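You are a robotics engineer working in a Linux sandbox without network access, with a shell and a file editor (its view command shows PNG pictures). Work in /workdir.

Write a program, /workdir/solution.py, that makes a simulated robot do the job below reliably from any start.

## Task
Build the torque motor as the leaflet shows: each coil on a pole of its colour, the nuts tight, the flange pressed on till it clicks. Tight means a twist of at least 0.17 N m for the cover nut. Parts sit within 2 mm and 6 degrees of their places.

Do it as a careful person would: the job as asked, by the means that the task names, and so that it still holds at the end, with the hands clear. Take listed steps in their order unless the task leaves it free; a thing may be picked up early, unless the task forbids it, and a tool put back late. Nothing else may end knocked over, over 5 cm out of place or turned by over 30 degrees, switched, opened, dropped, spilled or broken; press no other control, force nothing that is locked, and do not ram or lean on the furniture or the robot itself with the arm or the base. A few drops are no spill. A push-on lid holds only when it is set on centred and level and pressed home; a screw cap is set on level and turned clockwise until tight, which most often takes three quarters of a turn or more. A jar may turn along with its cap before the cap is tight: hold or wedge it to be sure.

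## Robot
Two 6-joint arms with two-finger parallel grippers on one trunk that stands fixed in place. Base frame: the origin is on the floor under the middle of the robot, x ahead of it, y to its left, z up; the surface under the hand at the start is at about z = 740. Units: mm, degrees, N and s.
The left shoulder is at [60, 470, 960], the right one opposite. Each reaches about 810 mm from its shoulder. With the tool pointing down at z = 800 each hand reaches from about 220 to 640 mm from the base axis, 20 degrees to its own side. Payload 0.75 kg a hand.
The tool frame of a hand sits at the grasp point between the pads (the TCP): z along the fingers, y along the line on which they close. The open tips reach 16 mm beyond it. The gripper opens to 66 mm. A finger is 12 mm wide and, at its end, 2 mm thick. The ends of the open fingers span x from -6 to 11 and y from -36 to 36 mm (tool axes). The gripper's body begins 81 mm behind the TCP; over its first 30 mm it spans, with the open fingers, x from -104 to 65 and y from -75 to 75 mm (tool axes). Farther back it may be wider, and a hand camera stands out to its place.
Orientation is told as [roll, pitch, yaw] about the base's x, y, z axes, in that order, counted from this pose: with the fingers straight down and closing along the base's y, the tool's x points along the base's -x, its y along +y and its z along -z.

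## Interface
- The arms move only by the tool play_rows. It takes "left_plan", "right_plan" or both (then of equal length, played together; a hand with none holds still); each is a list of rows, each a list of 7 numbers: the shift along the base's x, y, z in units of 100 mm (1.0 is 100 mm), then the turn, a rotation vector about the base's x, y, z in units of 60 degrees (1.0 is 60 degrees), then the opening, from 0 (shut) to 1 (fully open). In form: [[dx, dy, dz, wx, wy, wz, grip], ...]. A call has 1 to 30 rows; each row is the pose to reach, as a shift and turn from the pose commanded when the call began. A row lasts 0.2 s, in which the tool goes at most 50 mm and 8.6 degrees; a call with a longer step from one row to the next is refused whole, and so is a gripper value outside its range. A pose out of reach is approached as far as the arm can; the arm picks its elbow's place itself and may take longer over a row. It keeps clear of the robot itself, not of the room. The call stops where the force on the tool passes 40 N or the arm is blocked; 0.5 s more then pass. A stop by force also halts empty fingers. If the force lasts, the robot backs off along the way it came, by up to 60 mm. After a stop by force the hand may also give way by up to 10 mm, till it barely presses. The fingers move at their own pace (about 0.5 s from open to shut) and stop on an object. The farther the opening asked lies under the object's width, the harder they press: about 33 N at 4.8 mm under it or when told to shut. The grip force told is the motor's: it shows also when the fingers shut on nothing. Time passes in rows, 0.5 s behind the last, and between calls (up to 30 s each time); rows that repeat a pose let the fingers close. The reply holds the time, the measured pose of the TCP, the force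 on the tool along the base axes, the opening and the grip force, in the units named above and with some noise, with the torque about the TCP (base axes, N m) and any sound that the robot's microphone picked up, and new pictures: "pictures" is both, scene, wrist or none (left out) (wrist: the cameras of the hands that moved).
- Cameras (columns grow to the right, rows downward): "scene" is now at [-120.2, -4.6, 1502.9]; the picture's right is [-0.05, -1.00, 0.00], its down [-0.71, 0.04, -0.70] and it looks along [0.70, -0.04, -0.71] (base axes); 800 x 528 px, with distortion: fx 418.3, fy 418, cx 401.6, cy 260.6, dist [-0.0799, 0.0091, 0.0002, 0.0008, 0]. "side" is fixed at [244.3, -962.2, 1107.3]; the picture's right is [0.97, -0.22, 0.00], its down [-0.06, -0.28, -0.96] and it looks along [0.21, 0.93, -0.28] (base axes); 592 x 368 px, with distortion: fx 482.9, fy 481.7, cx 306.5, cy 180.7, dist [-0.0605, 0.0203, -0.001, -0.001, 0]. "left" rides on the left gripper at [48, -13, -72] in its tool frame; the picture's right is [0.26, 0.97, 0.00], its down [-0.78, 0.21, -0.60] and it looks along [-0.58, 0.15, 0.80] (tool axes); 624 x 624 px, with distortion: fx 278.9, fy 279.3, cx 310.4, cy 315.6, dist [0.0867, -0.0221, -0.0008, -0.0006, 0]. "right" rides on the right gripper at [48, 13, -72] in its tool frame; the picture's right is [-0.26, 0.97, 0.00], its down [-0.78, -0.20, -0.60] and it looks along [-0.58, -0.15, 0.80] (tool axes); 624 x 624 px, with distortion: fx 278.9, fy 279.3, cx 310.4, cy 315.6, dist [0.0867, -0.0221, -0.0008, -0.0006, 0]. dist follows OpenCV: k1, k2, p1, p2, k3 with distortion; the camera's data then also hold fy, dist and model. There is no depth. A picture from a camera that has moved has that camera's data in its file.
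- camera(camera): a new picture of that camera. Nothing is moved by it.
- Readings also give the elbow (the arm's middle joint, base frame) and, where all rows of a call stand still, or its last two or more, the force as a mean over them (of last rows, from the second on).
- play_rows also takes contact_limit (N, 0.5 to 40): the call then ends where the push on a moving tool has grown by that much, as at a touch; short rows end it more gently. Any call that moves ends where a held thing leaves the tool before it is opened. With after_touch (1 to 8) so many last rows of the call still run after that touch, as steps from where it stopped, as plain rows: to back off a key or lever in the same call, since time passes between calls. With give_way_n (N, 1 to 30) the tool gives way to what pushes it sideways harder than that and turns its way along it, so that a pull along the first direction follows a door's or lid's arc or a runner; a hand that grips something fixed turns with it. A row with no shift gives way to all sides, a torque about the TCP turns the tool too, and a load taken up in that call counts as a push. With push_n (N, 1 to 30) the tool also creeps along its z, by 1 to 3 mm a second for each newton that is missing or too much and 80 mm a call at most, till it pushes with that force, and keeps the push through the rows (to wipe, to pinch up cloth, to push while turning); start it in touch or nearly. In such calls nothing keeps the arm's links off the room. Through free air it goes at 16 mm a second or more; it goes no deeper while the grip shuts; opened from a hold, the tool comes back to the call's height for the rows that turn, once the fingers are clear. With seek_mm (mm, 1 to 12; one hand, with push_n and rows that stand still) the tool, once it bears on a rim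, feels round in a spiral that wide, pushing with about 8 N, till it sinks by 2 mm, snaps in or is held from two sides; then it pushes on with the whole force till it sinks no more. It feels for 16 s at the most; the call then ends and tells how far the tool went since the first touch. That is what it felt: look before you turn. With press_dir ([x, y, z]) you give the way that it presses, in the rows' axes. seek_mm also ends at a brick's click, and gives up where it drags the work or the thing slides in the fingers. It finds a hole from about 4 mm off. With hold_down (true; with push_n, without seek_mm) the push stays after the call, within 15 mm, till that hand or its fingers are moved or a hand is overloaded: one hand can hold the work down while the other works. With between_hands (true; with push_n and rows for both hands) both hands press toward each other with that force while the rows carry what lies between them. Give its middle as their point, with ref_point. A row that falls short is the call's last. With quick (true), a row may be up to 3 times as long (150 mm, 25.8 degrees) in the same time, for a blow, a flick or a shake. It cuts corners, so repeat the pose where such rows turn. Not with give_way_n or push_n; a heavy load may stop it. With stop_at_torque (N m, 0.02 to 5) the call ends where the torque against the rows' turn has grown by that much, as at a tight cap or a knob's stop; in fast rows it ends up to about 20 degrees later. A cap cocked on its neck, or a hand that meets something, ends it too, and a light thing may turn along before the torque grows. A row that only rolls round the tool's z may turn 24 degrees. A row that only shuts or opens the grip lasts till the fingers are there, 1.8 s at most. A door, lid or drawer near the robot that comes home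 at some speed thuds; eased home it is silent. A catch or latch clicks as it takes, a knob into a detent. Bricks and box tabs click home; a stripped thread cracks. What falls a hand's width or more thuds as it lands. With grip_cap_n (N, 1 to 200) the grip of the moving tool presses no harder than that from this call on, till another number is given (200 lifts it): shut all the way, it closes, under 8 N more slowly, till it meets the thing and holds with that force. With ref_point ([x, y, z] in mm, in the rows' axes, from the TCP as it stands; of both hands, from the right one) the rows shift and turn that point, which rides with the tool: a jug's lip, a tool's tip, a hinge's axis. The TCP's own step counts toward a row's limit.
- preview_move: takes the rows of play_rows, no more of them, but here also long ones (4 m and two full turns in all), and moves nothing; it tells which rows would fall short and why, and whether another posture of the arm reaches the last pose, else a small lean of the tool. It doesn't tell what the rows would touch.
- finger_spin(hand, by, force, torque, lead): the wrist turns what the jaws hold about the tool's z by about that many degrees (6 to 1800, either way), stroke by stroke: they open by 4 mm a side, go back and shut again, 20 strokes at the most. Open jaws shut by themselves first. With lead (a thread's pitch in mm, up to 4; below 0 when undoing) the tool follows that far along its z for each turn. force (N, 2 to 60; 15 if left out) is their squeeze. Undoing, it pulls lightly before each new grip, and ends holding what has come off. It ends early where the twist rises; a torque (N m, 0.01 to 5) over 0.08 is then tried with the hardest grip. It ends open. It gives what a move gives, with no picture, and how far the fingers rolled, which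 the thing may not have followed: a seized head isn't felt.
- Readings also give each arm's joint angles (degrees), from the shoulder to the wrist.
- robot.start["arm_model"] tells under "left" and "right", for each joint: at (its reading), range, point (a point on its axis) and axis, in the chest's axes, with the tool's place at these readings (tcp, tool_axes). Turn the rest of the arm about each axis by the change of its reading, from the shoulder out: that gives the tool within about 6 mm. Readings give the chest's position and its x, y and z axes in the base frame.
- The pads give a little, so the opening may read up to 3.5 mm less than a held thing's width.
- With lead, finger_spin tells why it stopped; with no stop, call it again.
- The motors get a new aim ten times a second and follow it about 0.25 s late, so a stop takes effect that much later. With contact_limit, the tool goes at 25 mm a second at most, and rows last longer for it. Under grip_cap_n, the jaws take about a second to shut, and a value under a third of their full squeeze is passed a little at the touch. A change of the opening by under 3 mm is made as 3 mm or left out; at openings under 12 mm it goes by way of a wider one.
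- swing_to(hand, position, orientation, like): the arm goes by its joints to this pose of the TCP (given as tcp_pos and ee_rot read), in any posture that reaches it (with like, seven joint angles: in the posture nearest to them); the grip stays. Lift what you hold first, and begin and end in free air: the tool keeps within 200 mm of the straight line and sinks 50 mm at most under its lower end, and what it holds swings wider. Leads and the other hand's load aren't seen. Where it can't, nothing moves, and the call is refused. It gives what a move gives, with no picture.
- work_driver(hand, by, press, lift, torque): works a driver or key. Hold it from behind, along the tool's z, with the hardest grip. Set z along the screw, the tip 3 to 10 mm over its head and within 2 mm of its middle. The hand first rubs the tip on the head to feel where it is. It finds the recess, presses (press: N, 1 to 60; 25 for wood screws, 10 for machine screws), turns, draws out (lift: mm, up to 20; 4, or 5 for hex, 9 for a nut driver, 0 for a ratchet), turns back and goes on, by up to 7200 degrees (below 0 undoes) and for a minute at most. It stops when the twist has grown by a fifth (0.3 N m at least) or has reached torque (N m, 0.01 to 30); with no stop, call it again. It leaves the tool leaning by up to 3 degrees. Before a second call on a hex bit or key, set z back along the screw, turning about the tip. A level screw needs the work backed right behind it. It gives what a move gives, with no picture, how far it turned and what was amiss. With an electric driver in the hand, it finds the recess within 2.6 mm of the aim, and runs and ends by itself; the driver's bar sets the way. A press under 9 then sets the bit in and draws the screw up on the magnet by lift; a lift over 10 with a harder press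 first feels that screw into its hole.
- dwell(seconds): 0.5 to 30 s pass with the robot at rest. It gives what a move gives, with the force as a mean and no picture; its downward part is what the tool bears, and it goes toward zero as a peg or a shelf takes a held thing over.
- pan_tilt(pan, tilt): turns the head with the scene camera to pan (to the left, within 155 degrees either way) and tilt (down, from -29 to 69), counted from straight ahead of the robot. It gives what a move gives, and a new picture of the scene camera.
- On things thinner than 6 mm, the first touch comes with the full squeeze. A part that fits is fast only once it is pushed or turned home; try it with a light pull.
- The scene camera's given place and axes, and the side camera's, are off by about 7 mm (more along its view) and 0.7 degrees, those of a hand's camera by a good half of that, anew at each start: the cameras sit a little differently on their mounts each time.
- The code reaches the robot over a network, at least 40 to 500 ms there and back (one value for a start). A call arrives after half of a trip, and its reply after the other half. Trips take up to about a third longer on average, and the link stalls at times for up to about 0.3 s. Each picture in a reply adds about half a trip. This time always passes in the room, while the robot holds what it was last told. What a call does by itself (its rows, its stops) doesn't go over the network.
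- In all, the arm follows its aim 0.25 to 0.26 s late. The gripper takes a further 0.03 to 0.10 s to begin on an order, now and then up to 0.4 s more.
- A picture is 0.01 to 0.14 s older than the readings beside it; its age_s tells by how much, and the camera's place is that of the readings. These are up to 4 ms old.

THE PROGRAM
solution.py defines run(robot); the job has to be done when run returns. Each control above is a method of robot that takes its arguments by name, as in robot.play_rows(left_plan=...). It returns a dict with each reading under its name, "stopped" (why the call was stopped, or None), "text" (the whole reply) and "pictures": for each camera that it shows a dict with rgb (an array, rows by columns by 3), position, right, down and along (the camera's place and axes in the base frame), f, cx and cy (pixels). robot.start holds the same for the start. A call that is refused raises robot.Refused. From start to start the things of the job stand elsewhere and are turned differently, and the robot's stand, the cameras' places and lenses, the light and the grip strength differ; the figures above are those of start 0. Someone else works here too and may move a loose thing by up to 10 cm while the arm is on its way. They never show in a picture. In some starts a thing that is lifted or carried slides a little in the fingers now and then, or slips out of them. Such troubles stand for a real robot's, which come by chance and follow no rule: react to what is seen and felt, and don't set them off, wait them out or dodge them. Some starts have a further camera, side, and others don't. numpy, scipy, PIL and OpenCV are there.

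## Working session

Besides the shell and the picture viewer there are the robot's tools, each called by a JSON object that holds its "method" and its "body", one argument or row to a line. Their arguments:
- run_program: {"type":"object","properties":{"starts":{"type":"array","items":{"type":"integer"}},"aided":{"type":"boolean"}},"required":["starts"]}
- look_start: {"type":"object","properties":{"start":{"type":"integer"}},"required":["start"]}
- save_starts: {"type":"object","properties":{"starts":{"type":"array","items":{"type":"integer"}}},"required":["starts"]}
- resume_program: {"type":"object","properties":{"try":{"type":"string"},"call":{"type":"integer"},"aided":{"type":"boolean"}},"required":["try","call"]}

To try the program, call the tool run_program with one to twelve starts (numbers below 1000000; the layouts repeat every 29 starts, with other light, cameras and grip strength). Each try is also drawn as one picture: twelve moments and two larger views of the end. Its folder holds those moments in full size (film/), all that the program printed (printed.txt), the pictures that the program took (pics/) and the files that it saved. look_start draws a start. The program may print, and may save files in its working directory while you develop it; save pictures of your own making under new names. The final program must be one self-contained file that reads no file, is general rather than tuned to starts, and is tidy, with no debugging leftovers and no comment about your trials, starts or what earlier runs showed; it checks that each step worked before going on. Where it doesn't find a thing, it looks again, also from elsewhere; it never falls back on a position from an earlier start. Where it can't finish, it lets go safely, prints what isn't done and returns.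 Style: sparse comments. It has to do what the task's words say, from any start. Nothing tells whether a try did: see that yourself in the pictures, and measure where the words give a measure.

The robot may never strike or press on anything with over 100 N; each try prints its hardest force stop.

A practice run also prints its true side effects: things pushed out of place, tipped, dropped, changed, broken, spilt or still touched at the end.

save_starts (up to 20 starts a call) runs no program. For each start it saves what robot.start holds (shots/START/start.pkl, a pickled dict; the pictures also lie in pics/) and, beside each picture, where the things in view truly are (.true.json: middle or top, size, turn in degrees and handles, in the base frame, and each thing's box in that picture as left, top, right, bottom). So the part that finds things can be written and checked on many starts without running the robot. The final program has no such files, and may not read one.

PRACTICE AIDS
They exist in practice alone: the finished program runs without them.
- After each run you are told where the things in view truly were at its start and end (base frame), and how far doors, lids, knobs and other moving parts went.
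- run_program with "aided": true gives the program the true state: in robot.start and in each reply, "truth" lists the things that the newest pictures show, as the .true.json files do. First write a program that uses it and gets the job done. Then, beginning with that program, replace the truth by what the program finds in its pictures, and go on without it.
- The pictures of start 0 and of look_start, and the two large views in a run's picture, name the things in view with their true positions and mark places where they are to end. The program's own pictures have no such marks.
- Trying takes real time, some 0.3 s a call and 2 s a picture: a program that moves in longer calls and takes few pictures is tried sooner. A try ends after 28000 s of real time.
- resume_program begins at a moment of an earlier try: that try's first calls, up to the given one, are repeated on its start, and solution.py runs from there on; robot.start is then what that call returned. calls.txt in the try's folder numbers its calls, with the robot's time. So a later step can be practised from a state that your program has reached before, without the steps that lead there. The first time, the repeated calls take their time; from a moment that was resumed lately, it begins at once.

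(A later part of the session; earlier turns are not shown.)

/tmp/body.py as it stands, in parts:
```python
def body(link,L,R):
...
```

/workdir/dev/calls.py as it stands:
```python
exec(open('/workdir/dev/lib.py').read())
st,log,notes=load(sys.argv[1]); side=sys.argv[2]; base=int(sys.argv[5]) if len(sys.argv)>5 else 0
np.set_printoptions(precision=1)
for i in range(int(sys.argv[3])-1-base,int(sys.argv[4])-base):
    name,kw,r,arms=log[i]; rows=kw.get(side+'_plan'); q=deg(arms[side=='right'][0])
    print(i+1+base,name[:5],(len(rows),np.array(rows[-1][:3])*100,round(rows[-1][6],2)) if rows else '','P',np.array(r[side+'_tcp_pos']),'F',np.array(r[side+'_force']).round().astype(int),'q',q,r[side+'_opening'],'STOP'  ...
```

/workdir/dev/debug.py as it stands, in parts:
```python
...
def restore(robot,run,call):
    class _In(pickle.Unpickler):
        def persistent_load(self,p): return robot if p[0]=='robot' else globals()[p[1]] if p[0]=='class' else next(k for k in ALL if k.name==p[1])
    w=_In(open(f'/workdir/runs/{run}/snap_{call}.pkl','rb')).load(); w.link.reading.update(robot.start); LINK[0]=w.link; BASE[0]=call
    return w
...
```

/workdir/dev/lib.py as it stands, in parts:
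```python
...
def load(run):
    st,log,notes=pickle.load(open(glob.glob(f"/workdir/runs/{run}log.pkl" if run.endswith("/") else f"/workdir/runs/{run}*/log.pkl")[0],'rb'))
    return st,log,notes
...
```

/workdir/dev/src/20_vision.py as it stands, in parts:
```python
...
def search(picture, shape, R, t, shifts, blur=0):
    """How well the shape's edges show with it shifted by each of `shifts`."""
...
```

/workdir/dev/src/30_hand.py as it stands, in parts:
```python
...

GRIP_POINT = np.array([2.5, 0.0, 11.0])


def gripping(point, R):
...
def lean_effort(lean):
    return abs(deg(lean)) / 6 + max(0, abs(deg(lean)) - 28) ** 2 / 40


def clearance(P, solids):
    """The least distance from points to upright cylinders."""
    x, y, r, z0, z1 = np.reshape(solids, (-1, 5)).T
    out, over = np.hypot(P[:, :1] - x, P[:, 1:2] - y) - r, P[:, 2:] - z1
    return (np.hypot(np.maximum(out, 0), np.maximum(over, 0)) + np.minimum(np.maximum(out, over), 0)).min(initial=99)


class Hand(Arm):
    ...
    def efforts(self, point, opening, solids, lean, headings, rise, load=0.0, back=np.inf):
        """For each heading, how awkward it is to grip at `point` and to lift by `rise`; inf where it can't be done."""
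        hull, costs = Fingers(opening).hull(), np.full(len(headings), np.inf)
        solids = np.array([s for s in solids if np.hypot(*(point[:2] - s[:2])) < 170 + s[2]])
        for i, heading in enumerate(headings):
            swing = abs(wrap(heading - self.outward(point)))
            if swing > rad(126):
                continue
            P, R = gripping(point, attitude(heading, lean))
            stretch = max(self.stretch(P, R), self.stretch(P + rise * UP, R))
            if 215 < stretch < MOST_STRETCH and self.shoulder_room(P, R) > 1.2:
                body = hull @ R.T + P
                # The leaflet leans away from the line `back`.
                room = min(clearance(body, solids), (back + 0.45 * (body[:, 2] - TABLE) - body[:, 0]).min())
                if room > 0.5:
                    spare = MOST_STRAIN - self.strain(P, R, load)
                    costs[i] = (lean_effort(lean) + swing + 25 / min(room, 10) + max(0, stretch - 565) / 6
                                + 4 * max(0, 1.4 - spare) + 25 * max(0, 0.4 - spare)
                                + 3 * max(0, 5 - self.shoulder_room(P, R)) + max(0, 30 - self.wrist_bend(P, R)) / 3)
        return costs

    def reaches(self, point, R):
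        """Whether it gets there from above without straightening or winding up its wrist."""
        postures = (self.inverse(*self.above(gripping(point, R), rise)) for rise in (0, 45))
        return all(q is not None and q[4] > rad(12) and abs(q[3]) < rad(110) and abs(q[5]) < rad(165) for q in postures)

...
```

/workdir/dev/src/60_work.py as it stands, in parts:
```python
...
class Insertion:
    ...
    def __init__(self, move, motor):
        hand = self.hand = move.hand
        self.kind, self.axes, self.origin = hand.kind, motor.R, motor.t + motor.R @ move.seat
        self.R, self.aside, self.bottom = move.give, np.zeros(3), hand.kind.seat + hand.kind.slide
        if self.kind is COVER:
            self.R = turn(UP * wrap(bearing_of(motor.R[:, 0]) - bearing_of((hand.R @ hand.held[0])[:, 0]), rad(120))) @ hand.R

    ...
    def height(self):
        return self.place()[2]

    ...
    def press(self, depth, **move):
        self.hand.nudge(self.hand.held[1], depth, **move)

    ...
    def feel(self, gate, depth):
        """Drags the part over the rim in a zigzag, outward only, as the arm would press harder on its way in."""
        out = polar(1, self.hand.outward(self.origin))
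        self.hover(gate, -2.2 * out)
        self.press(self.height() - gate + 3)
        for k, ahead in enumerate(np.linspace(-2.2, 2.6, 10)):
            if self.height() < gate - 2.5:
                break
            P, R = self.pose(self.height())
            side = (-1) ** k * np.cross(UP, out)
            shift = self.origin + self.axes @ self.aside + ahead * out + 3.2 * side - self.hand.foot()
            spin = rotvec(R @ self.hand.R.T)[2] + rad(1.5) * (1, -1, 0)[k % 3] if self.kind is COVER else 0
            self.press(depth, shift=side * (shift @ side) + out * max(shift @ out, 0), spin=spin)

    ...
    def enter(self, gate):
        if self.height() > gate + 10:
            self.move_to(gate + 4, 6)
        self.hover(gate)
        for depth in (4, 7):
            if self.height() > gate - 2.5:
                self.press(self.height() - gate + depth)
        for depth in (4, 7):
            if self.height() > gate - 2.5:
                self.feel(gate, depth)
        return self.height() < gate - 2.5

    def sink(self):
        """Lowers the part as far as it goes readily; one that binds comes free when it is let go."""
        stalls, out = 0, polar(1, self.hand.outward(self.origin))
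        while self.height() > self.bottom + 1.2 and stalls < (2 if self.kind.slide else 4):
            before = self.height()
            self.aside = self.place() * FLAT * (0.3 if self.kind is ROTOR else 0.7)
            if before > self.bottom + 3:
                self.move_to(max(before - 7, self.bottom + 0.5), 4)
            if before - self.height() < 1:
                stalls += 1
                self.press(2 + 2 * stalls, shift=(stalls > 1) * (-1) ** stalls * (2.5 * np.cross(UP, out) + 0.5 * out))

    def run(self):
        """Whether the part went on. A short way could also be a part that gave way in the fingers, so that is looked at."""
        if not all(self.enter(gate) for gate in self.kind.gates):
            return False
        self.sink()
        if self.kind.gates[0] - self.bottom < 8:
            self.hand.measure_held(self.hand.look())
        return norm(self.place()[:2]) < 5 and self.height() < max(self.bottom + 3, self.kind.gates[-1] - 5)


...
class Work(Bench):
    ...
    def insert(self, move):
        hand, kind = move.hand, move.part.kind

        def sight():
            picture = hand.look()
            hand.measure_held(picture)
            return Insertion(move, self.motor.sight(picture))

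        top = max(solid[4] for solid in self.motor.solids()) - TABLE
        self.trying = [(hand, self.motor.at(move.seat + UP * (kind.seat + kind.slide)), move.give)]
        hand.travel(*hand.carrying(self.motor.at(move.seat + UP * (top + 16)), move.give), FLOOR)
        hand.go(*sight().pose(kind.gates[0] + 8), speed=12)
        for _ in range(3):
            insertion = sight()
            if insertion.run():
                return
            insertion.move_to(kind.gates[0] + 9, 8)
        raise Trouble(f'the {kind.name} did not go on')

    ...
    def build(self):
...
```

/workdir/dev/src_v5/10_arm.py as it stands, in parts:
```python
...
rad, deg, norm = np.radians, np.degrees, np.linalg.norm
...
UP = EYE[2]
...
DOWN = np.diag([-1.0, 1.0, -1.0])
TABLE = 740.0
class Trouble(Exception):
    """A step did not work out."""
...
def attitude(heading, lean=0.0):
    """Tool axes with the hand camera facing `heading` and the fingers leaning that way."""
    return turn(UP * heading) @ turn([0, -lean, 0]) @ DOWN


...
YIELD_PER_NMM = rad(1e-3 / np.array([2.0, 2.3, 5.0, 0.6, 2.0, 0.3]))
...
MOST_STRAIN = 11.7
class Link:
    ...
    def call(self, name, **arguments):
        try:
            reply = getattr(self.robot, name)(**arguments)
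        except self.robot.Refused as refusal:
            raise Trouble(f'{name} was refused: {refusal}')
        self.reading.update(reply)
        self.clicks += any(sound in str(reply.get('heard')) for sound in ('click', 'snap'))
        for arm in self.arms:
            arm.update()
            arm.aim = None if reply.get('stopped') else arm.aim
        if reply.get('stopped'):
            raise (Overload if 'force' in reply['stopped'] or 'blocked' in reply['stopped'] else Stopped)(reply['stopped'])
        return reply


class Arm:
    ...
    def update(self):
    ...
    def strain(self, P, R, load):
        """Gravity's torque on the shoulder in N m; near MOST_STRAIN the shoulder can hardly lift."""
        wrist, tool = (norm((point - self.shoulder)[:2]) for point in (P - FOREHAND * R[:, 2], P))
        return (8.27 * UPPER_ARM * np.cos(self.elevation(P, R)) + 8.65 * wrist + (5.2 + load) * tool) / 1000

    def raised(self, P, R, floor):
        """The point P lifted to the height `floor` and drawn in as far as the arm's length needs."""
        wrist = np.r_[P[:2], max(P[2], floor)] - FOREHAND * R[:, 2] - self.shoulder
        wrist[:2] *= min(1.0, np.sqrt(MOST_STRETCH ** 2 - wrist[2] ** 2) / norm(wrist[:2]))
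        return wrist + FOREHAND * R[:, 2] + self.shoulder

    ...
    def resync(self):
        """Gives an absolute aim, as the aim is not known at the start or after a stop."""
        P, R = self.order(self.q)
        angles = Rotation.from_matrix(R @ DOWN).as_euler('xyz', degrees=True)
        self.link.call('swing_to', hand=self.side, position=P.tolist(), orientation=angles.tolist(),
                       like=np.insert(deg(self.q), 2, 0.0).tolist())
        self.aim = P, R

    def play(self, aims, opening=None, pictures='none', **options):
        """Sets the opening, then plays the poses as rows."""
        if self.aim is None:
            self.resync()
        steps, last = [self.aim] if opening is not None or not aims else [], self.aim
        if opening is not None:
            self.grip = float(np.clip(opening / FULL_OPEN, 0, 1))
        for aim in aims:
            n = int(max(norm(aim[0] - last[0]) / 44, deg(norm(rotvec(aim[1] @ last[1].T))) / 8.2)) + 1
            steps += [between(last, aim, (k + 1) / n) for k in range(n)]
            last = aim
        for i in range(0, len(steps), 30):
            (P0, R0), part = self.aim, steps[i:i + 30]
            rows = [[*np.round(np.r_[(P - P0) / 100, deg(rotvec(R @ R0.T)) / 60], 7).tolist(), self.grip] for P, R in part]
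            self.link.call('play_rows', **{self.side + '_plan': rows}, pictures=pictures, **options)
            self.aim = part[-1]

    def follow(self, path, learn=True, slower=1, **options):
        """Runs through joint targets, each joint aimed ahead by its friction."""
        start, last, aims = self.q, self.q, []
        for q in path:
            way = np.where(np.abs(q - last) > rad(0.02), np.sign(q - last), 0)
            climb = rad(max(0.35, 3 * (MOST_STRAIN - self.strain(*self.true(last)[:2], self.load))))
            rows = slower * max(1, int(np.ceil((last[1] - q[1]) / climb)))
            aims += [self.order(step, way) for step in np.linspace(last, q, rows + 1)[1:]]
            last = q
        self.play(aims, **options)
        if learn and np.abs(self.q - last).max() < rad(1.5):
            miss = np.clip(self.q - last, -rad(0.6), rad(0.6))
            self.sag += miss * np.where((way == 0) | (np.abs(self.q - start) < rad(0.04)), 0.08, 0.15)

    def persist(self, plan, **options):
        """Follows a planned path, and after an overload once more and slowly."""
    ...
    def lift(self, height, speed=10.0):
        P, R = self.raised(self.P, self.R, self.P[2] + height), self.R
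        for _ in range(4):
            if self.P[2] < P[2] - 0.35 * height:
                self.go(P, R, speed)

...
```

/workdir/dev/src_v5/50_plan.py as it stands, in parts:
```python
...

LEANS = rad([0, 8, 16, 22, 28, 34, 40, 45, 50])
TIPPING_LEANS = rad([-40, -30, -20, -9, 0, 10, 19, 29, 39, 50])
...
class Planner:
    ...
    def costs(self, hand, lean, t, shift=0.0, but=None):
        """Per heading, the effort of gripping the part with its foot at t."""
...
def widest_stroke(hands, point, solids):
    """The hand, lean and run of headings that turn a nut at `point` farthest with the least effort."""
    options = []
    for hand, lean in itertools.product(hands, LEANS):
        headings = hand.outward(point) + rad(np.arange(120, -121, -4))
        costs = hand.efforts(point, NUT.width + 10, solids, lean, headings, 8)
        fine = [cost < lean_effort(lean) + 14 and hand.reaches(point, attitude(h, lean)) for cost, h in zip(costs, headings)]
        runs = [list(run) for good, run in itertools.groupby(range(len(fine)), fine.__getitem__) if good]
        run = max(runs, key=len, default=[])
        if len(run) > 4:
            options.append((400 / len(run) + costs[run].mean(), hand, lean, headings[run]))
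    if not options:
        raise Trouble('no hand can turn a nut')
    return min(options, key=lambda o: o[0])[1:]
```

```bash
cd /workdir; grep -H "REPLY" runs/02[4-7]*/out.txt | grep -v "'heard'" | cut -c6-330 | head -30; grep -A22 "^\[612 " runs/027_start86/out.txt | grep -v REPLY | cut -c1-150
```

```text
025_start53/out.txt:[217 346s] REPLY {'left hand out of reach, approached as far as the arm can': "row 1 (row 1: the arm would meet the robot's body; short by 5.0 mm and 1.0 degrees)"}
027_start86/out.txt:[613 1115s] REPLY {'left hand out of reach, approached as far as the arm can': "row 2 (row 2: the arm would meet the robot's body; short by 3.0 mm and 0.0 degrees)"}
027_start86/out.txt:[614 1116s] REPLY {'left hand out of reach, approached as far as the arm can': "row 2 (row 2: the arm would meet the robot's body; short by 6.0 mm and 0.0 degrees)"}
027_start86/out.txt:[615 1117s] REPLY {'left hand out of reach, approached as far as the arm can': "row 1 (row 1: the arm would meet the robot's body; short by 5.0 mm and 1.0 degrees)"}
[612 1114s]   held cover nut t [284.95  44.09 755.25] tilt [0.34 0.54] yaw 21.0 sup 0.60/98 
[618 1120s]   plan cover nut left lean 0 take -60 give -50 cost 5.1 [284.5   43.65] seat [ 0. 70.  0.] cpu 0.4
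[620 1127s]   confirm cover nut left True [284.5   43.65] [ 0.64 -0.86]
[620 1127s]   plan cover nut left lean 0 take -60 give -50 cost 5.1 [285.14  42.79] seat [ 0. 70.  0.] cpu 0.3
[622 1131s]   locate cover nut t [284.86  43.26 737.43] tilt [-0.01 -0.01] yaw 20.3 sup 0.63/120 
[629 1137s]   settle 1.9 6 [-0.03 -2.81  4.81] [0.06 0.23 0.12]
[635 1143s]   settle 1.0 5 [-0.22 -0.24  1.21] [ 0.12  0.25 -0.06]
[639 1148s]   held cover nut t [418.61  81.03 848.11] tilt [ 0.09 -0.3 ] yaw 30.5 sup 0.85/73 
[639 1148s]   sight motor stator t [456.87  20.18 740.3 ] tilt [0.14 0.3 ] yaw 31.3 sup 0.71/296 
[641 1151s]   held cover nut t [421.48  78.53 824.53] tilt [-0.7  -0.54] yaw 30.5 sup 0.83/72 
[641 1151s]   sight motor stator t [457.12  20.2  740.32] tilt [0.09 0.23] yaw 31.3 sup 0.65/292 
[650 1159s]   settle 1.3 8 [0.46 0.42 0.85] [0.59 0.14 0.04]
[650 1159s]     hover 73 [ 0.73 -0.51 76.36] 
[651 1160s]     press 7.4 [ 0.07  0.42 70.46] 
[651 1160s]     enter 73 [ 0.07  0.42 70.46] True
[652 1160s]     press 4 [-0.32  0.68 68.6 ] 
[652 1160s]     sink [-0.32  0.68 68.6 ] 
[653 1161s]   held cover nut t [420.57  79.57 807.77] tilt [-0.68 -0.44] yaw 30.1 sup 0.90/72 
[653 1161s]     run [-0.6  -0.04 67.2 ] True
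[657 1166s]   sight motor stator t [456.93  20.32 740.37] tilt [0.11 0.26] yaw 31.2 sup 0.74/303 
```

```bash
cd /workdir; grep -B8 -A5 "^\[217 " runs/025_start53/out.txt | cut -c1-150; python dev/calls.py 025_start53/ left 215 219 | cut -c1-200; python dev/calls.py 027_start86/ left 611 617 | cut -c1-200; python - <<'E'
exec(open('/workdir/dev/lib.py').read())
for run,i in (('025_start53/',216),('027_start86/',612),('027_start86/',613),('027_start86/',614)):
    st,log,notes=load(run); r=log[i][2]; R=Rotation.from_euler('xyz',r['left_ee_rot'],degrees=True).as_matrix()@DOWN; P=np.array(r['left_tcp_pos'])
    print(P,P-200*R[:,2],P+R@[48,-13,-72],r['left_elbow'],r['left_joint angles'])
E
```

```text
[200 309s] ===== ball bearing
[200 309s]   plan ball bearing left lean 45 take -40 give -20 cost 36.7 [608.67  10.1 ] SPOT [302.03 -63.86 740.  ] cpu 2.1
[203 322s]   confirm ball bearing left True [608.67  10.1 ] [-0.14 -3.97]
[203 322s]   plan ball bearing left lean 45 take -40 give -20 cost 38.5 [608.53   6.12] SPOT [302.03 -63.86 740.  ] cpu 2.0
[205 328s]   locate ball bearing t [607.43   7.2  740.59] tilt [-0.03  0.03] yaw -0.0 sup 0.81/186 
[206 330s]   settle 1.0 0 [1.33 0.53 2.02] [ 0.05 -0.28 -0.01]
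[210 334s]   settle 1.0 3 [ 0.79 -0.54  0.99] [-0.09 -0.11  0.07]
[214 344s]   held ball bearing t [305.47 -61.8  756.28] tilt [ 0.35 -0.29] yaw 20.4 sup 0.91/148 
[217 346s] REPLY {'left hand out of reach, approached as far as the arm can': "row 1 (row 1: the arm would meet the robot's body; short by 5.0 mm and 
[220 350s]   plan ball bearing right lean 0 take 60 give 30 cost 6.1 [302.42 -64.58] seat [0. 0. 0.] cpu 0.2
[223 361s]   confirm ball bearing right True [302.42 -64.58] [-2.96  0.28]
[223 361s]   plan ball bearing right lean 0 take 60 give 30 cost 5.1 [299.46 -64.3 ] seat [0. 0. 0.] cpu 0.2
[225 364s]   locate ball bearing t [299.21 -64.48 739.01] tilt [ 0.44 -0.37] yaw -0.0 sup 0.84/186 
[227 367s]   settle 0.5 1 [ 0.1  -0.7  -0.99] [ 0.26 -0.1  -0.07]
215 play_ (2, array([-2.1, -4.3, -8.2]), 0.0) P [301.  -58.5 760.2] F [-4 14  7] q [ 77.3  51.1  80.2 -63.3  41.7 106. ] 30.8  
216 play_ (1, array([ 0. , -0.3, -5.7]), 0.0) P [301.5 -59.6 755.7] F [-3 14  7] q [ 77.3  51.9  79.8 -63.9  41.6 106.7] 30.8  
217 play_ (1, array([ 0.9,  5.5, -7.7]), 0.0) P [301.4 -61.  755.6] F [-2  9  6] q [ 77.3  52.   79.8 -64.3  41.2 106.9] 30.8  
218 play_ (1, array([ 1.2, -7.1, 16.7]), 0.0) P [301.2 -61.2 755.7] F [ 0  3 -1] q [ 77.3  52.   79.7 -64.2  41.2 107. ] 30.8  
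219 play_ (1, array([0., 0., 0.]), 0.56) P [300.9 -61.5 755.7] F [-1  3 -2] q [ 77.3  52.   79.7 -64.   41.1 106.6] 36.8  
611 play_ (9, array([-25.2, -33.3, -96.8]), 0.0) P [283.3  38.  778.1] F [-1  9  5] q [ 80.5  49.4  82.7 -52.5  70.1 129.2] 23.8  
612 play_ (1, array([0., 0., 0.]), 0.0) P [283.   38.1 776.6] F [-1 12  4] q [ 80.5  49.6  82.7 -52.5  70.  129.2] 23.8  
613 play_ (2, array([ -1. ,  -2.7, -10.4]), 0.0) P [282.4  38.  771.1] F [-2 13  6] q [ 80.6  50.3  82.6 -52.8  69.6 129.7] 23.8  
614 play_ (2, array([ 2.1,  0.7, -6.4]), 0.0) P [282.4  37.7 771.2] F [-3 12  6] q [ 80.6  50.3  82.5 -52.8  69.6 129.7] 23.8  
615 play_ (1, array([-3.2,  5.1,  3.7]), 0.0) P [282.4  37.7 771.3] F [-1 12  4] q [ 80.6  50.4  82.5 -52.8  69.7 129.8] 23.8  
616 play_ (1, array([ 0.8, -5.3, 13.9]), 0.0) P [282.   37.8 771.3] F [ 1 -5 -6] q [ 80.7  50.3  82.5 -52.7  69.8 129.8] 23.8  
617 play_ (1, array([0., 0., 0.]), 0.53) P [281.8  37.8 771.4] F [ 0  3 -5] q [ 80.7  50.3  82.5 -52.6  69.8 129.8] 35.0  
[301.4 -61.  755.6] [169.2  -14.34 898.24] [217.1  -45.75 773.43] [119.9, 204.2, 1098.0] [77.3, 52.0, 0.0, 79.8, -64.3, 41.2, 106.9]
[282.4  38.  771.1] [139.35 -12.28 901.52] [205.72  -2.81 781.68] [103.8, 205.1, 1106.2] [80.6, 50.3, 0.0, 82.6, -52.8, 69.6, 129.7]
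[282.4  37.7 771.2] [139.24 -12.26 901.62] [205.66  -3.   781.79] [103.8, 205.1, 1106.2] [80.6, 50.4, 0.0, 82.5, -52.8, 69.6, 129.7]
[282.4  37.7 771.3] [139.11 -12.58 901.45] [205.72  -3.14 781.74] [104.0, 205.0, 1105.1] [80.7, 50.4, 0.0, 82.5, -52.8, 69.7, 129.8]
```

```bash
cd /workdir; cat > /tmp/sub.py <<'E'
def sub(f,a,b,n=1):
    p='/workdir/dev/src/'+f; s=open(p).read(); assert s.count(a)==n,(f,a,s.count(a)); open(p,'w').write(s.replace(a,b))
E
python - <<'E'
exec(open('/tmp/sub.py').read())
sub('10_arm.py','''        except self.robot.Refused as refusal:
            raise Trouble(f'{name} was refused: {refusal}')
''','''        except self.robot.Refused as refusal:
            for arm in self.arms:
                arm.aim = None
            raise Trouble(f'{name} was refused: {refusal}')
''')
sub('10_arm.py','''            arm.aim = None if reply.get('stopped') else arm.aim
''','''            if reply.get('stopped') or any('out of reach' in key for key in reply):
                arm.aim = None
''')
sub('10_arm.py','''        if self.aim is None:
            self.resync()
        steps, last = [self.aim] if opening is not None or not aims else [], self.aim
''','''        last = self.aim or self.resync()
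        steps = [last] if opening is not None or not aims else []
''')
sub('10_arm.py','''            (P0, R0), part = self.aim, steps[i:i + 30]
''','''            (P0, R0), part = self.aim or self.resync(), steps[i:i + 30]
''')
sub('10_arm.py','''            self.link.call('play_rows', **{self.side + '_plan': rows}, pictures=pictures, **options)
            self.aim = part[-1]
''','''            self.aim = part[-1]
            self.link.call('play_rows', **{self.side + '_plan': rows}, pictures=pictures, **options)
''')
sub('10_arm.py','''        self.aim = P, R

''','''        self.aim = P, R
        return self.aim

''')
sub('10_arm.py','''            miss = np.clip(self.q - last, -rad(0.6), rad(0.6))
''','''            miss = np.clip(self.q - last, -rad(0.6), rad(0.6))
            if self.strain(self.P, self.R, self.load) > MOST_STRAIN - 0.5:
                miss[1] = min(miss[1], 0)
''')
sub('10_arm.py','''    def raised(self, P, R, floor):''','''    def softness(self):
        """Millimetres by which the tool gives way to each newton from below."""
        return YIELD_PER_NMM[1] * self.J[2, 1] ** 2

    def raised(self, P, R, floor):''')
sub('30_hand.py','''GRIP_POINT = np.array([2.5, 0.0, 11.0])
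''','''GRIP_POINT = np.array([2.5, 0.0, 11.0])
STAND_FRONT, STAND_TOP = 215.0, 780.0
''')
sub('30_hand.py','''                # The leaflet leans away from the line `back`.
                room = min(clearance(body, solids), (back + 0.45 * (body[:, 2] - TABLE) - body[:, 0]).min())
''','''                to_leaflet = back + 0.45 * (body[:, 2] - TABLE) - body[:, 0]
                to_stand = np.maximum(body[:, 0] - STAND_FRONT, body[:, 2] - STAND_TOP)
                room = min(clearance(body, solids), to_leaflet.min(), to_stand.min())
''')
sub('30_hand.py','''        """For each heading, how awkward it is to grip at `point` and to lift by `rise`; inf where it can't be done."""''',
'''        """For each heading, how awkward it is to grip at `point` and to lift by `rise`; inf where it can't be done.

        The leaflet leans away from the line x = `back`.
        """''')
sub('50_plan.py','''LEANS = rad([0, 8, 16, 22, 28, 34, 40, 45, 50])''','''LEANS = rad([0, 8, 16, 22, 28, 34, 40, 45, 50, 54])''')
sub('50_plan.py','''        fine = [cost < lean_effort(lean) + 14 and hand.reaches(point, attitude(h, lean)) for cost, h in zip(costs, headings)]
''','''        most = max(lean_effort(lean) + 14, costs.min() + 6)
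        fine = [cost < most and hand.reaches(point, attitude(h, lean)) for cost, h in zip(costs, headings)]
''')
sub('60_work.py','''        self.R, self.aside, self.bottom = move.give, np.zeros(3), hand.kind.seat + hand.kind.slide
''','''        self.R, self.aside, self.bottom = move.give, np.zeros(3), hand.kind.seat + hand.kind.slide
        self.give = max(1.0, hand.softness() / 2)
''')
sub('60_work.py','''        self.press(self.height() - gate + 3)
''','''        self.press(self.height() - gate + 3 * self.give)
''')
sub('60_work.py','''        for depth in (4, 7):
            if self.height() > gate - 2.5:
                self.press(self.height() - gate + depth)
        for depth in (4, 7):
            if self.height() > gate - 2.5:
                self.feel(gate, depth)
''','''        for depth in np.arange(4, 9 * self.give, 3):
            if self.height() > gate - 2.5:
                self.press(self.height() - gate + depth)
        for depth in (4, 7):
            if self.height() > gate - 2.5:
                self.feel(gate, depth * self.give)
''')
sub('60_work.py','''                self.press(2 + 2 * stalls, shift=(stalls > 1) * (-1) ** stalls * (2.5 * np.cross(UP, out) + 0.5 * out))
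''','''                self.press((2 + 2 * stalls) * self.give, shift=(stalls > 1) * (-1) ** stalls * (2.5 * np.cross(UP, out) + 0.5 * out))
''')
sub('60_work.py','''        if not all(self.enter(gate) for gate in self.kind.gates):
            return False
''','''        if not all(self.enter(gate) for gate in self.kind.gates if gate < self.height() + 5):
            return False
''')
sub('60_work.py','''        for _ in range(3):
            insertion = sight()
''','''        for _ in range(4):
            insertion = sight()
''')
E
cat > /tmp/exp.py <<'E'
def experiment(robot):
    x=np.array(robot.start['right_tcp_pos'])
    for run,call,done in (('027_start80',363,7),('027_start73',371,9)):
        w=restore(robot,run,call); s=pickle.load(open(f'/workdir/runs/{run}/log.pkl','rb'))[1][call-1][2]
        if norm(x-s['right_tcp_pos'])<3 and norm(np.array(robot.start['left_tcp_pos'])-s['left_tcp_pos'])<3: break
    for h in w.hands: h.update(); h.aim=None
    w.done=done; w.build()
E
dev/build.sh dev /tmp/exp.py; (timeout 500 python dev/test_plan.py 15 22 25 2>&1 | cut -c1-260)
```

```text
15(15): coR22 coR40[37] coR22 coL40[35] coL34 coL28[46]> coR34 beL0[34]> beR28 roR34[49] coR34 nuL45[53] (l54/48) nuR28 (r34/104) nuR22 (r28/128) flL0[37]> flR34 8s
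22(22): coL0> coR28 coL0[71]> coR45[58] coR28 coL0[85]> coR45[72] coR34 coL28[43]> coR34 beL0[37]> beR28 roR34[58] coR34 nuL40[40] (l45/48) nuR40[39] (r45/48) nuR16 (r22/136) flL0[40]> flR34 9s
25(25): coL28 coL50[78] coR22 coL34 coL28 coL0[35]> coR28 beL34 roR40[63] coR40[36] nuR34 (r40/56) nuL28 (l34/96) nuL28 (r28/128) flL40 6s
```

{"method": "resume_program", "body": {
  "try": "027_start80",
  "call": 363
}}

```text
start 80: the program ran to its end; ended at 2086 s after 773 calls; force stops 5, the hardest at 40 N; side effects: none; picture: runs/028_start80/film.png
truly, at the start (base frame, mm): motor stator middle [615.0, -68.0, 776.0], turned 4.0 degrees; red coil middle [380.0, 356.0, 752.0], turned 70.0 degrees; yellow coil middle [350.0, 234.0, 752.0], turned 146.0 degrees; blue coil middle [478.0, 13.0, 752.0], turned 17.0 degrees; red coil middle [482.0, 300.0, 752.0], turned -179.0 degrees; yellow coil middle [400.0, 98.0, 752.0], turned 129.0 degrees; blue coil middle [633.0, 163.0, 752.0], turned -172.0 degrees; ball bearing middle [404.0, 183.0, 745.0], turned 179.0 degrees; magnet rotor middle [417.0, -208.0, 761.0], turned 179.0 degrees; motor cover middle [605.0, -283.0, 750.0], turned 80.0 degrees; output flange middle [485.0, 135.0, 747.0], turned -91.0 degrees; cover nut middle [465.0, -52.0, 749.0], turned 154.0 degrees; cover nut middle [385.0, -59.0, 749.0], turned -86.0 degrees; cover nut middle [425.0, 26.0, 749.0], turned 92.0 degrees; green plug middle [480.0, -518.0, 747.0], turned 1.0 degrees
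truly, at the end (base frame, mm): motor stator middle [615.0, -68.0, 776.0], turned 3.0 degrees; red coil middle [569.0, -71.0, 768.0], turned 59.0 degrees; yellow coil middle [636.0, -28.0, 768.0], turned 146.0 degrees; blue coil middle [639.0, -107.0, 768.0], turned -25.0 degrees; red coil middle [661.0, -66.0, 768.0], turned 140.0 degrees; yellow coil middle [594.0, -109.0, 768.0], turned 77.0 degrees; blue coil middle [590.0, -30.0, 768.0], turned 78.0 degrees; ball bearing middle [615.0, -69.0, 789.0], turned 117.0 degrees; magnet rotor middle [615.0, -69.0, 805.0], turned 138.0 degrees; motor cover middle [614.0, -69.0, 806.0], turned 123.0 degrees; output flange middle [615.0, -69.0, 828.0], turned -151.0 degrees; cover nut middle [556.0, -106.0, 810.0], turned 105.0 degrees; cover nut middle [611.0, 1.0, 810.0], turned -66.0 degrees; cover nut middle [677.0, -100.0, 810.0], turned 61.0 degrees; yellow plug middle [380.0, -618.0, 747.0], turned 1.0 degrees; green plug middle [480.0, -518.0, 747.0], turned 1.0 degrees
```

```bash
cd /workdir; grep -v -E "rolled|sight|confirm|locate" runs/028_start80/out.txt | cut -c1-130 | head -150
```

```text
[363 572s] ===== magnet rotor
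[363 572s]   plan magnet rotor right lean 40 take 80 give 40 cost 62.3 [ 424.83 -205.72] seat [0. 0. 0.] cpu 0.1
[366 578s]   plan magnet rotor right lean 40 take 80 give 40 cost 62.3 [ 421.74 -206.11] seat [0. 0. 0.] cpu 0.1
[370 587s]   settle 0.9 1 [-1.29  0.14 -0.86] [-0.02  0.22 -0.22]
[372 589s]   settle 0.4 1 [-0.19  0.37  0.09] [-0.07 -0.   -0.22]
[376 597s]   held magnet rotor t [618.01 -65.74 830.64] tilt [ 0.05 -0.06] yaw -39.6 sup 0.64/257 
[378 599s]   held magnet rotor t [618.94 -64.18 815.54] tilt [-0.14  0.27] yaw -40.0 sup 0.71/259 
[384 605s]   settle 0.6 5 [-0.44  0.02 -0.9 ] [ 0.04  0.21 -0.24]
[384 605s]     hover 65.5 [ 0.02  0.34 67.1 ] 
[385 605s]     press 5.6 [ 0.05  0.34 64.8 ] 
[386 606s]     press 6.3 [-0.57  0.19 61.18] 
[386 606s]     enter 65.5 [-0.57  0.19 61.18] True
[393 612s]   settle 0.5 7 [-0.19 -0.01 -0.72] [ 0.14 -0.06 -0.52]
[393 612s]     hover 55.5 [ 0.3   0.3  57.28] 
[394 613s]     press 5.8 [-0.19 -0.13 55.33] 
[395 614s]     press 6.8 [-0.28 -0.32 52.94] 
[395 614s]     enter 55.5 [-0.28 -0.32 52.94] True
[398 616s]     press 7.2 [ 0.06 -0.34 44.62] 
[398 616s]     sink [ 0.06 -0.34 44.62] 
[398 616s]     run [ 0.06 -0.34 44.62] True
[402 621s] measured magnet rotor 44.0 [ 1.    0.09 -0.02] tilt 0.3 sup 0.78/267
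[402 621s] ===== motor cover
[402 621s]   plan motor cover right lean 40 take 40 give 44 cost 37.8 [ 612.08 -278.04] seat [0. 0. 0.] cpu 0.1
[404 627s]   cover yaw -39.2
[404 627s]   plan motor cover right lean 40 take -20 give 24 cost 34.9 [ 610.74 -278.7 ] seat [0. 0. 0.] cpu 0.1
[406 633s]   cover yaw 0.0
[407 635s]   settle 0.7 0 [-1.06  0.2  -0.53] [ 0.31  0.15 -0.38]
[409 637s]   settle 0.4 1 [-0.4  -0.08 -0.12] [-0.04  0.11  0.44]
[413 643s]   cover yaw None
[413 643s]   held motor cover t [619.75 -63.34 844.7 ] tilt [-0.29  0.2 ] yaw 3.5 sup 0.61/163 
[415 646s]   cover yaw None
[415 646s]   held motor cover t [620.61 -62.49 831.55] tilt [ 0.03 -0.22] yaw 4.3 sup 0.61/163 
[418 648s]   settle 0.5 2 [0.13 0.3  0.76] [ 0.25 -0.07  0.28]
[418 648s]     hover 80 [ 0.54  0.56 83.26] 
[419 649s]     press 7.3 [-0.03  0.39 79.71] 
[420 650s]     press 6.7 [-0.3   0.26 77.98] 
[421 651s]     press 8.0 [ 0.08  0.16 75.1 ] 
[421 651s]     enter 80 [ 0.08  0.16 75.1 ] True
[421 651s]   settle 0.6 0 [-0.33 -0.16 -0.4 ] [0.11 0.22 0.33]
[421 651s]     hover 73 [ 0.08  0.16 75.1 ] 
[422 652s]     press 6.1 [-0.53 -0.22 72.13] 
[423 653s]     press 6.1 [-0.02  0.18 70.79] 
[424 653s]     press 7.8 [ 0.1   0.31 68.18] 
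[424 653s]     enter 73 [ 0.1   0.31 68.18] True
[427 656s]     press 7.2 [ 0.34 -0.5  56.56] 
[427 656s]     sink [ 0.34 -0.5  56.56] 
[427 656s]     run [ 0.34 -0.5  56.56] True
[431 661s] measured motor cover 56.0 [-0.45 -0.42 -0.04] tilt 0.1 sup 0.82/192
[431 661s] ===== cover nut
[431 661s]   plan cover nut right lean 45 take 20 give 30 cost 44.9 [429.98  30.32] seat [ 60.62 -35.     0.  ] cpu 0.2
[433 666s]   fallen cover nut [433.46  33.61] -137 58.6 merit 0.65 
[433 666s]   plan cover nut right lean 45 take 20 give 30 cost 44.9 [429.31  29.75] seat [ 60.62 -35.     0.  ] cpu 0.1
[436 673s]   settle 0.4 0 [-0.29 -0.52  0.1 ] [ 0.01  0.04 -0.01]
[438 675s]   settle 0.4 1 [-0.37  0.14 -0.1 ] [-0.28  0.07  0.93]
[442 682s]   held cover nut t [682.71 -92.08 845.1 ] tilt [ 1.14 -1.43] yaw 9.5 sup 0.78/97 
[444 684s]   held cover nut t [683.31 -92.98 821.79] tilt [ 0.47 -1.14] yaw 9.1 sup 0.81/97 
[446 686s]   settle 0.7 2 [0.24 0.39 0.7 ] [ 0.14 -0.42  0.18]
[446 686s]     hover 73 [ 0.69  0.58 76.2 ] 
[447 687s]     press 7.2 [ 0.13  0.53 72.56] 
[448 688s]     press 6.6 [ 0.16  0.45 72.45] 
[449 689s]     press 9.4 [ 0.57  0.62 72.31] 
[450 690s]     press 12.3 [ 1.59  1.18 72.04] 
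[451 690s]     press 15.0 [ 1.71  1.18 71.91] 
[456 695s]   settle 0.7 5 [-0.09 -0.31 -1.01] [-0.11  0.03  0.31]
[456 695s]     hover 73 [-1.63 -1.05 74.48] 
[457 696s]     press 7.4 [-1.33 -0.41 73.4 ] 
[458 697s]     press 7.9 [-0.51 -0.06 72.69] 
[459 698s]     press 7.9 [-0.22  0.11 69.85] 
[459 698s]     feel 73 [-0.22  0.11 69.85] 
[459 698s]     enter 73 [-0.22  0.11 69.85] True
[460 699s]     press 7.9 [-0.06 -0.   68.27] 
[460 699s]     sink [-0.06 -0.   68.27] 
[461 700s]   held cover nut t [682.72 -93.69 807.3 ] tilt [ 0.53 -1.07] yaw 9.6 sup 0.79/98 
[461 700s]     run [-0.39 -0.31 67.52] True
[465 705s] measured cover nut 67.5 [-0.56 -0.06  0.45] tilt 1.1 sup 0.81/144
[465 705s] stroke right 45 [47.17 15.17]
[467 708s] measured cover nut 67.5 [-0.58 -0.17  0.39] tilt 1.2 sup 0.78/144
[471 713s]   settle 0.8 0 [-0.18 -1.17 -1.41] [-0.14 -0.04 -0.15]
[474 719s]   settle 0.3 1 [ 0.03 -0.15 -0.67] [ 0.21 -0.26 -0.08]
[475 721s] STOPPED stopped in row 4 (right hand): the force on the tool passed its limit at 40 N (the readings are from after the 
[477 723s]   settle 0.8 0 [-0.75 -0.77 -1.51] [-0.07 -0.02 -0.08]
[480 729s]   settle 0.7 0 [-0.3  -0.25 -1.38] [-0.05  0.22 -0.08]
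[483 736s]   settle 0.7 1 [ 0.09 -0.83 -1.32] [-0.32  0.35 -0.36]
[485 741s]   settle 0.8 0 [ 0.83 -0.54 -1.61] [-0.29  0.08 -0.18]
[488 747s]   settle 0.9 0 [ 0.94 -0.94 -1.66] [0.08 0.06 0.07]
[490 752s]   settle 0.7 0 [ 0.55 -0.23 -1.31] [-0.36 -0.05 -0.21]
[492 758s]   settle 0.9 0 [ 0.6  -0.79 -1.83] [-0.2   0.02 -0.35]
[495 764s]   settle 0.7 0 [-0.64 -0.43 -1.35] [-0.08  0.02 -0.06]
[497 770s]   settle 0.5 0 [ 0.03  0.27 -1.04] [-0.16 -0.   -0.05]
[499 775s]   settle 0.6 0 [ 0.36 -0.86 -1.16] [-0.31  0.06 -0.21]
[502 781s]   settle 0.6 0 [ 0.63 -0.01 -1.28] [0.16 0.04 0.13]
[504 786s]   settle 0.9 0 [-0.55 -1.22 -1.68] [-0.25  0.06 -0.27]
[506 792s]   settle 0.5 0 [ 0.09 -0.24 -1.06] [-0.29 -0.07 -0.15]
[511 799s]   settle 0.6 2 [-0.56 -0.16 -1.17] [-0.13  0.16 -0.12]
[515 806s]   settle 0.9 2 [1.23 0.71 1.33] [ 0.37 -0.52 -0.12]
[520 814s]   settle 1.0 3 [-0.17 -0.45 -2.08] [-0.18  0.3  -0.21]
[525 822s]   settle 0.9 2 [-0.38 -0.57 -1.71] [-0.01  0.02 -0.29]
[528 828s]   settle 0.7 1 [ 0.24 -0.76 -1.42] [ 0.07 -0.02 -0.29]
[532 835s]   settle 1.0 2 [-1.07  0.98 -1.94] [-0.14  0.22 -0.37]
[535 841s]   settle 0.4 0 [ 0.58  0.16 -0.82] [-0.23 -0.03 -0.01]
[537 847s]   settle 0.9 0 [-0.58 -0.24 -1.83] [-0.2   0.04 -0.04]
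[541 854s]   settle 1.0 2 [-0.12 -0.45 -1.95] [-0.13  0.18 -0.19]
[545 861s]   settle 0.3 1 [ 0.46 -0.14 -0.56] [-0.3   0.14 -0.  ]
[547 866s]   settle 1.0 0 [-0.1  -0.33 -1.93] [-0.23 -0.01 -0.18]
[551 873s]   settle 0.9 2 [ 0.15 -0.3  -1.7 ] [ 0.06 -0.21 -0.42]
[556 881s]   settle 0.8 2 [ 0.76 -0.86 -0.82] [-0.31  0.09  0.04]
[559 887s]   settle 0.9 1 [-0.07 -0.06 -1.83] [ 0.08  0.29 -0.18]
[562 894s]   settle 1.0 1 [-0.11  0.66 -1.94] [-0.22  0.34  0.04]
[567 902s]   settle 0.8 2 [-0.12  0.23 -1.54] [ 0.35 -0.28 -0.21]
[570 908s]   settle 0.7 1 [-0.23 -0.27 -1.31] [ 0.29  0.   -0.43]
[575 916s]   settle 1.3 3 [-0.43 -0.69 -2.63] [-0.15  0.   -0.27]
[581 924s]   settle 1.1 3 [-0.08 -0.15 -2.26] [0.02 0.11 0.25]
[585 932s]   settle 1.0 2 [-0.54 -0.14 -1.92] [ 0.39 -0.21 -0.07]
[588 938s]   settle 0.5 1 [ 0.53  0.   -1.06] [ 0.01 -0.13 -0.38]
[592 945s]   settle 0.2 1 [-0.3   0.09 -0.27] [-0.16  0.15  0.53]
[596 952s]   settle 0.7 2 [-0.33 -0.25 -1.3 ] [ 0.42 -0.3   0.01]
[599 958s]   settle 0.6 1 [ 0.43 -0.82 -1.  ] [ 0.13  0.38 -0.04]
[603 965s]   settle 1.0 1 [ 0.36  0.2  -1.95] [-0.13  0.06  0.12]
[607 972s]   settle 0.9 2 [-0.43 -0.18 -1.76] [ 0.2   0.01 -0.03]
[611 979s]   settle 0.8 2 [-1.2   0.38 -1.56] [ 0.34 -0.14 -0.1 ]
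[614 985s]   settle 0.6 0 [-0.58 -0.71 -1.22] [-0.37  0.15 -0.16]
[620 994s]   settle 1.6 4 [-0.42 -0.73 -3.16] [-0.26  0.1  -1.01]
[622 1000s]   settle 0.9 0 [ 0.9  -0.69 -1.82] [-0.21 -0.07 -0.01]
[625 1006s]   settle 0.8 0 [-0.74 -1.01 -1.6 ] [-0.18  0.17 -0.03]
[626 1008s] STOPPED stopped in row 7 (right hand): the force on the tool passed its limit at 40 N (the readings are from after the
[631 1014s]   settle 1.2 3 [ 0.07 -0.35 -2.48] [-0.44  0.26 -0.37]
[633 1019s]   settle 0.6 0 [-0.04 -0.68 -1.29] [-0.44  0.01 -0.31]
[640 1029s]   settle 1.9 4 [-1.5  -1.26 -3.8 ] [-0.15  0.2  -0.35]
[643 1035s]   settle 0.7 1 [-0.03 -0.07 -1.36] [-0.27  0.5   0.03]
[645 1040s]   settle 0.7 0 [ 0.76  0.63 -0.74] [-0.38 -0.17 -0.24]
[648 1046s]   settle 0.8 0 [ 1.14  0.45 -0.22] [ 0.09 -0.3   0.11]
[650 1052s]   settle 0.6 0 [ 0.18 -0.72 -1.14] [-0.38 -0.17 -0.23]
[652 1057s]   settle 0.4 0 [-0.47  0.15 -0.73] [-0.2  -0.14 -0.3 ]
[655 1063s]   settle 0.4 0 [0.32 0.05 0.8 ] [-0.06 -0.07 -0.08]
[657 1069s]   settle 0.6 0 [ 0.66 -0.62 -0.43] [-0.23 -0.08 -0.12]
[659 1074s]   settle 0.7 0 [-0.06 -0.46 -1.32] [-0.16 -0.19  0.03]
[662 1080s]   settle 0.5 0 [ 0.78 -0.06 -0.22] [-0.06  0.04 -0.04]
[664 1086s]   settle 0.6 0 [ 0.29 -0.87  0.29] [-0.26 -0.22 -0.25]
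[666 1091s]   settle 0.6 0 [-0.15 -0.3  -1.22] [-0.26 -0.28 -0.3 ]
[667 1093s] STOPPED stopped in row 7 (right hand): the force on the tool passed its limit at 40 N (the readings are from after the
[670 1098s]   settle 0.9 0 [1.2  0.47 0.48] [-0.05 -0.24 -0.24]
[672 1103s]   settle 0.7 0 [-0.19 -1.01 -0.74] [-0.26 -0.21 -0.39]
[675 1109s]   settle 0.6 1 [ 0.61 -0.68 -1.14] [-0.1   0.04  0.14]
[678 1116s]   settle 0.4 0 [0.31 0.49 0.27] [-0.09 -0.04  0.18]
[680 1121s]   settle 0.7 0 [ 1.03 -0.15  0.23] [-0.29 -0.44 -0.12]
[682 1126s]   settle 0.7 0 [ 0.32 -1.05 -1.47] [-0.39 -0.25 -0.1 ]
[685 1133s]   settle 0.4 0 [ 0.64 -0.14  0.23] [ 0.06  0.01 -0.11]
[687 1138s]   settle 0.3 0 [ 0.21 -0.4  -0.57] [-0.15 -0.14 -0.28]
[689 1144s]   settle 0.4 0 [ 0.51  0.42 -0.08] [-0.18 -0.16  0.04]
[692 1151s]   settle 0.8 0 [ 1.23  0.17 -0.24] [-0.22 -0.09 -0.1 ]
```

{"method": "resume_program", "body": {
  "try": "027_start73",
  "call": 371
}}

```text
start 73: the program ran to its end; ended at 1649 s after 554 calls; force stops 0; side effects: none; picture: runs/029_start73/film.png
truly, at the start (base frame, mm): motor stator middle [585.0, -50.0, 776.0], turned -159.0 degrees; red coil middle [311.0, 43.0, 752.0], turned 44.0 degrees; yellow coil middle [373.0, 151.0, 752.0], turned -52.0 degrees; blue coil middle [579.0, 100.0, 752.0], turned 32.0 degrees; red coil middle [439.0, -11.0, 752.0], turned 87.0 degrees; yellow coil middle [368.0, -75.0, 752.0], turned 51.0 degrees; blue coil middle [676.0, 212.0, 752.0], turned 27.0 degrees; ball bearing middle [371.0, 236.0, 745.0], turned -157.0 degrees; magnet rotor middle [410.0, -265.0, 761.0], turned -99.0 degrees; motor cover middle [598.0, -284.0, 750.0], turned -175.0 degrees; output flange middle [447.0, 168.0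, 747.0], turned -34.0 degrees; cover nut middle [634.0, 119.0, 749.0], turned 11.0 degrees; cover nut middle [350.0, -149.0, 749.0], turned 139.0 degrees; cover nut middle [303.0, -200.0, 749.0], turned 36.0 degrees
truly, at the end (base frame, mm): motor stator middle [584.0, -48.0, 776.0], turned -156.0 degrees; red coil middle [626.0, -29.0, 768.0], turned -25.0 degrees; yellow coil middle [589.0, -2.0, 768.0], turned 1.0 degrees; blue coil middle [547.0, -21.0, 768.0], turned 45.0 degrees; red coil middle [542.0, -67.0, 768.0], turned 110.0 degrees; yellow coil middle [579.0, -94.0, 768.0], turned -6.0 degrees; blue coil middle [621.0, -75.0, 768.0], turned -11.0 degrees; ball bearing middle [585.0, -48.0, 789.0], turned 164.0 degrees; magnet rotor middle [585.0, -48.0, 805.0], turned -136.0 degrees; motor cover middle [585.0, -48.0, 806.0], turned -156.0 degrees; output flange middle [585.0, -48.0, 828.0], turned -43.0 degrees; cover nut middle [626.0, 9.0, 810.0], turned 10.0 degrees; cover nut middle [613.0, -112.0, 810.0], turned 127.0 degrees; cover nut middle [515.0, -41.0, 810.0], turned 62.0 degrees; green plug middle [480.0, -568.0, 747.0], turned 1.0 degrees; yellow plug middle [380.0, -668.0, 747.0], turned 1.0 degrees
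```

```bash
cd /workdir; cat > dev/nut_stats.py <<'E'
import re,glob,sys
for f in sorted(sum((glob.glob(f'runs/{a}*/out.txt') for a in sys.argv[1:]),[])):
    cur=None; out=[]
    for l in open(f):
        m=re.search(r'stroke (\w)\w+ (\d+) \[(.*)\]',l)
        if m: v=[float(x) for x in m[3].split()]; cur=[f'{m[1]}{m[2]}/{v[0]-v[1]:.0f}']; out.append(cur)
        m=re.search(r'rolled (-?\d+) \[.*\] ([\d.]+) (-?[\d.]+) (\w+)',l)
        if m: cur.append((int(m[1]),float(m[3]),m[4]=='True'))
    base=0
    print(f.split('/')[1])
    for c in out:
        s=c[1:]; first=next((i for i,x in enumerate(s) if x[2]),len(s))
        print('   ',c[0],len(s),'first at',s[first][0] if first<len(s) else None,' '.join(f"{x[0]-s[max(i-1,0)][0]}:{x[1]:.2f}{'*' if x[2] else ''}" for i,x in enumerate(s) if i>=first-3))
E
python dev/nut_stats.py 027 028 029
```

```text
027_start67
    r40/80 32 first at 2219 44:0.12 44:0.27 43:0.33 15:-0.17* 16:-0.25* 14:-0.28*
    r22/136 21 first at 2210 43:0.10 44:0.03 44:0.11 43:0.44* 42:0.45* 43:0.41*
    r0/240 18 first at 2245 43:0.04 43:0.05 44:0.08 26:-0.15* 4:-0.14* 33:-0.18*
027_start69
    r45/56 42 first at 2152 56:0.21 56:0.20 44:0.18 9:-0.32* 11:-0.27* 15:-0.24*
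    l22/104 24 first at 2160 104:0.10 104:0.07 44:0.02 42:0.39* 5:-0.22* 19:-0.27*
    r8/192 17 first at 2242 43:0.05 43:0.26 43:0.25 6:-0.18* 5:-0.21* 7:-0.18*
027_start72
    r40/88 28 first at 2151 88:0.16 88:0.14 43:0.45 3:-0.31* 4:-0.24* 5:-0.29*
    l28/112 23 first at 2168 111:0.14 112:0.17 43:0.36 5:-0.22* 8:-0.23* 7:-0.16*
    r22/128 22 first at 2173 43:0.07 44:0.07 44:0.28 6:-0.18* 7:-0.17* 6:-0.24*
027_start73
027_start74
    r28/128 22 first at 2184 44:0.06 44:0.10 44:0.34 7:-0.18* 6:-0.12* 7:-0.11*
    r0/240 21 first at 2359 44:0.07 43:0.07 43:0.23 8:-0.17* 14:-0.18* 8:-0.26*
    r0/240 19 first at 2272 43:0.07 44:0.03 43:0.17 9:-0.18* 32:-0.10* 28:-0.15*
027_start77
    r0/240 17 first at 2196 43:0.05 44:0.07 43:0.11 21:-0.14* 23:-0.21* 26:-0.16*
    r0/240 18 first at 2264 43:0.07 44:0.00 43:0.16 42:-0.17* 20:-0.19* 34:-0.16*
    r0/240 20 first at 2337 44:0.14 43:0.05 44:0.20 28:-0.20* 32:-0.30* 43:0.28*
027_start79
    l40/80 32 first at 2207 44:0.17 44:0.24 43:0.31 6:-0.31* 7:-0.26* 12:-0.24*
    r28/104 27 first at 2207 43:0.10 44:0.15 43:0.30 7:-0.25* 44:0.31 9:-0.22* 9:-0.26*
    l0/168 19 first at 2208 44:0.07 44:0.06 43:0.21 24:-0.17* 2:-0.09* 4:-0.11*
027_start80
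027_start83
    r45/64 37 first at 2168 64:0.19 64:0.27 43:0.25 16:-0.24* 19:-0.28* 19:-0.28*
    l34/88 28 first at 2165 88:0.16 88:0.14 43:0.32 17:-0.29* 3:-0.22* 5:-0.21*
    r28/120 23 first at 2194 44:0.15 44:0.09 44:0.16 24:-0.18* 5:-0.17* 5:-0.22*
027_start86
    l34/100 26 first at 2205 100:0.13 44:0.13 44:0.35 18:-0.21* 19:-0.14* 19:-0.22*
    r0/240 17 first at 2217 44:0.11 43:0.09 43:0.08 42:0.35* 15:-0.17* 43:0.26*
    l0/160 20 first at 2283 43:0.12 44:0.07 43:0.23 34:-0.16* 18:-0.16* 17:-0.20*
027_start87
    r16/144 21 first at 2191 44:0.06 44:0.04 44:0.23 1:-0.26* 10:-0.21* 11:-0.13*
    r8/192 16 first at 2200 192:0.05 43:0.05 43:0.16 6:-0.16* 7:-0.13* 11:-0.19*
    r0/240 20 first at 2330 44:0.08 43:-0.01 44:0.21 22:-0.14* 28:-0.11* 29:-0.12*
027_start89
    l16/128 22 first at 2207 44:-0.01 43:0.04 44:0.12 34:-0.22* 9:-0.20* 11:-0.11*
    l8/156 21 first at 2263 44:0.13 43:0.06 43:0.27 23:-0.22* 24:-0.17* 6:-0.21*
    l0/164 21 first at 2177 43:-0.03 44:0.05 43:0.08 43:0.28* 42:0.36* 43:0.23 42:0.24 42:0.39*
028_start80
    r45/32 88 first at 2199 32:0.18 32:0.11 32:0.38 13:-0.24* 32:0.33 31:0.30 32:0.38 31:0.36 32:0.32 31:0.36 32:0.38 32:0.32 31:0.28 32:0.30 32:0.33 31:0.31 31:0.33 32:0.26 2:-0.19* 32:0.24 2:-0.17*
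    l50/56 49 first at 2241 43:0.40 43:0.29 43:0.31 11:-0.20* 43:0.39 43:0.33 42:0.30 44:0.36 16:-0.04* 42:0.35 13:-0.23*
    r22/128 22 first at 2186 44:0.13 43:0.10 44:0.21 11:-0.19* 8:-0.15* 8:-0.19*
029_start73
    l54/40 61 first at 2295 39:0.30 39:0.32 40:0.31 10:-0.24* 10:-0.22* 10:-0.11*
    r34/104 30 first at 2255 44:0.15 44:0.27 43:0.28 10:-0.22* 9:-0.22* 44:0.21 44:0.25 44:0.15 10:-0.18*
    r34/96 5 first at 12 0:-0.18* 11:-0.10* 43:0.32 43:0.24 12:-0.16*
    r28/128 22 first at 2187 44:0.10 43:0.12 44:0.34 14:-0.15* 15:-0.12* 14:-0.19*
```

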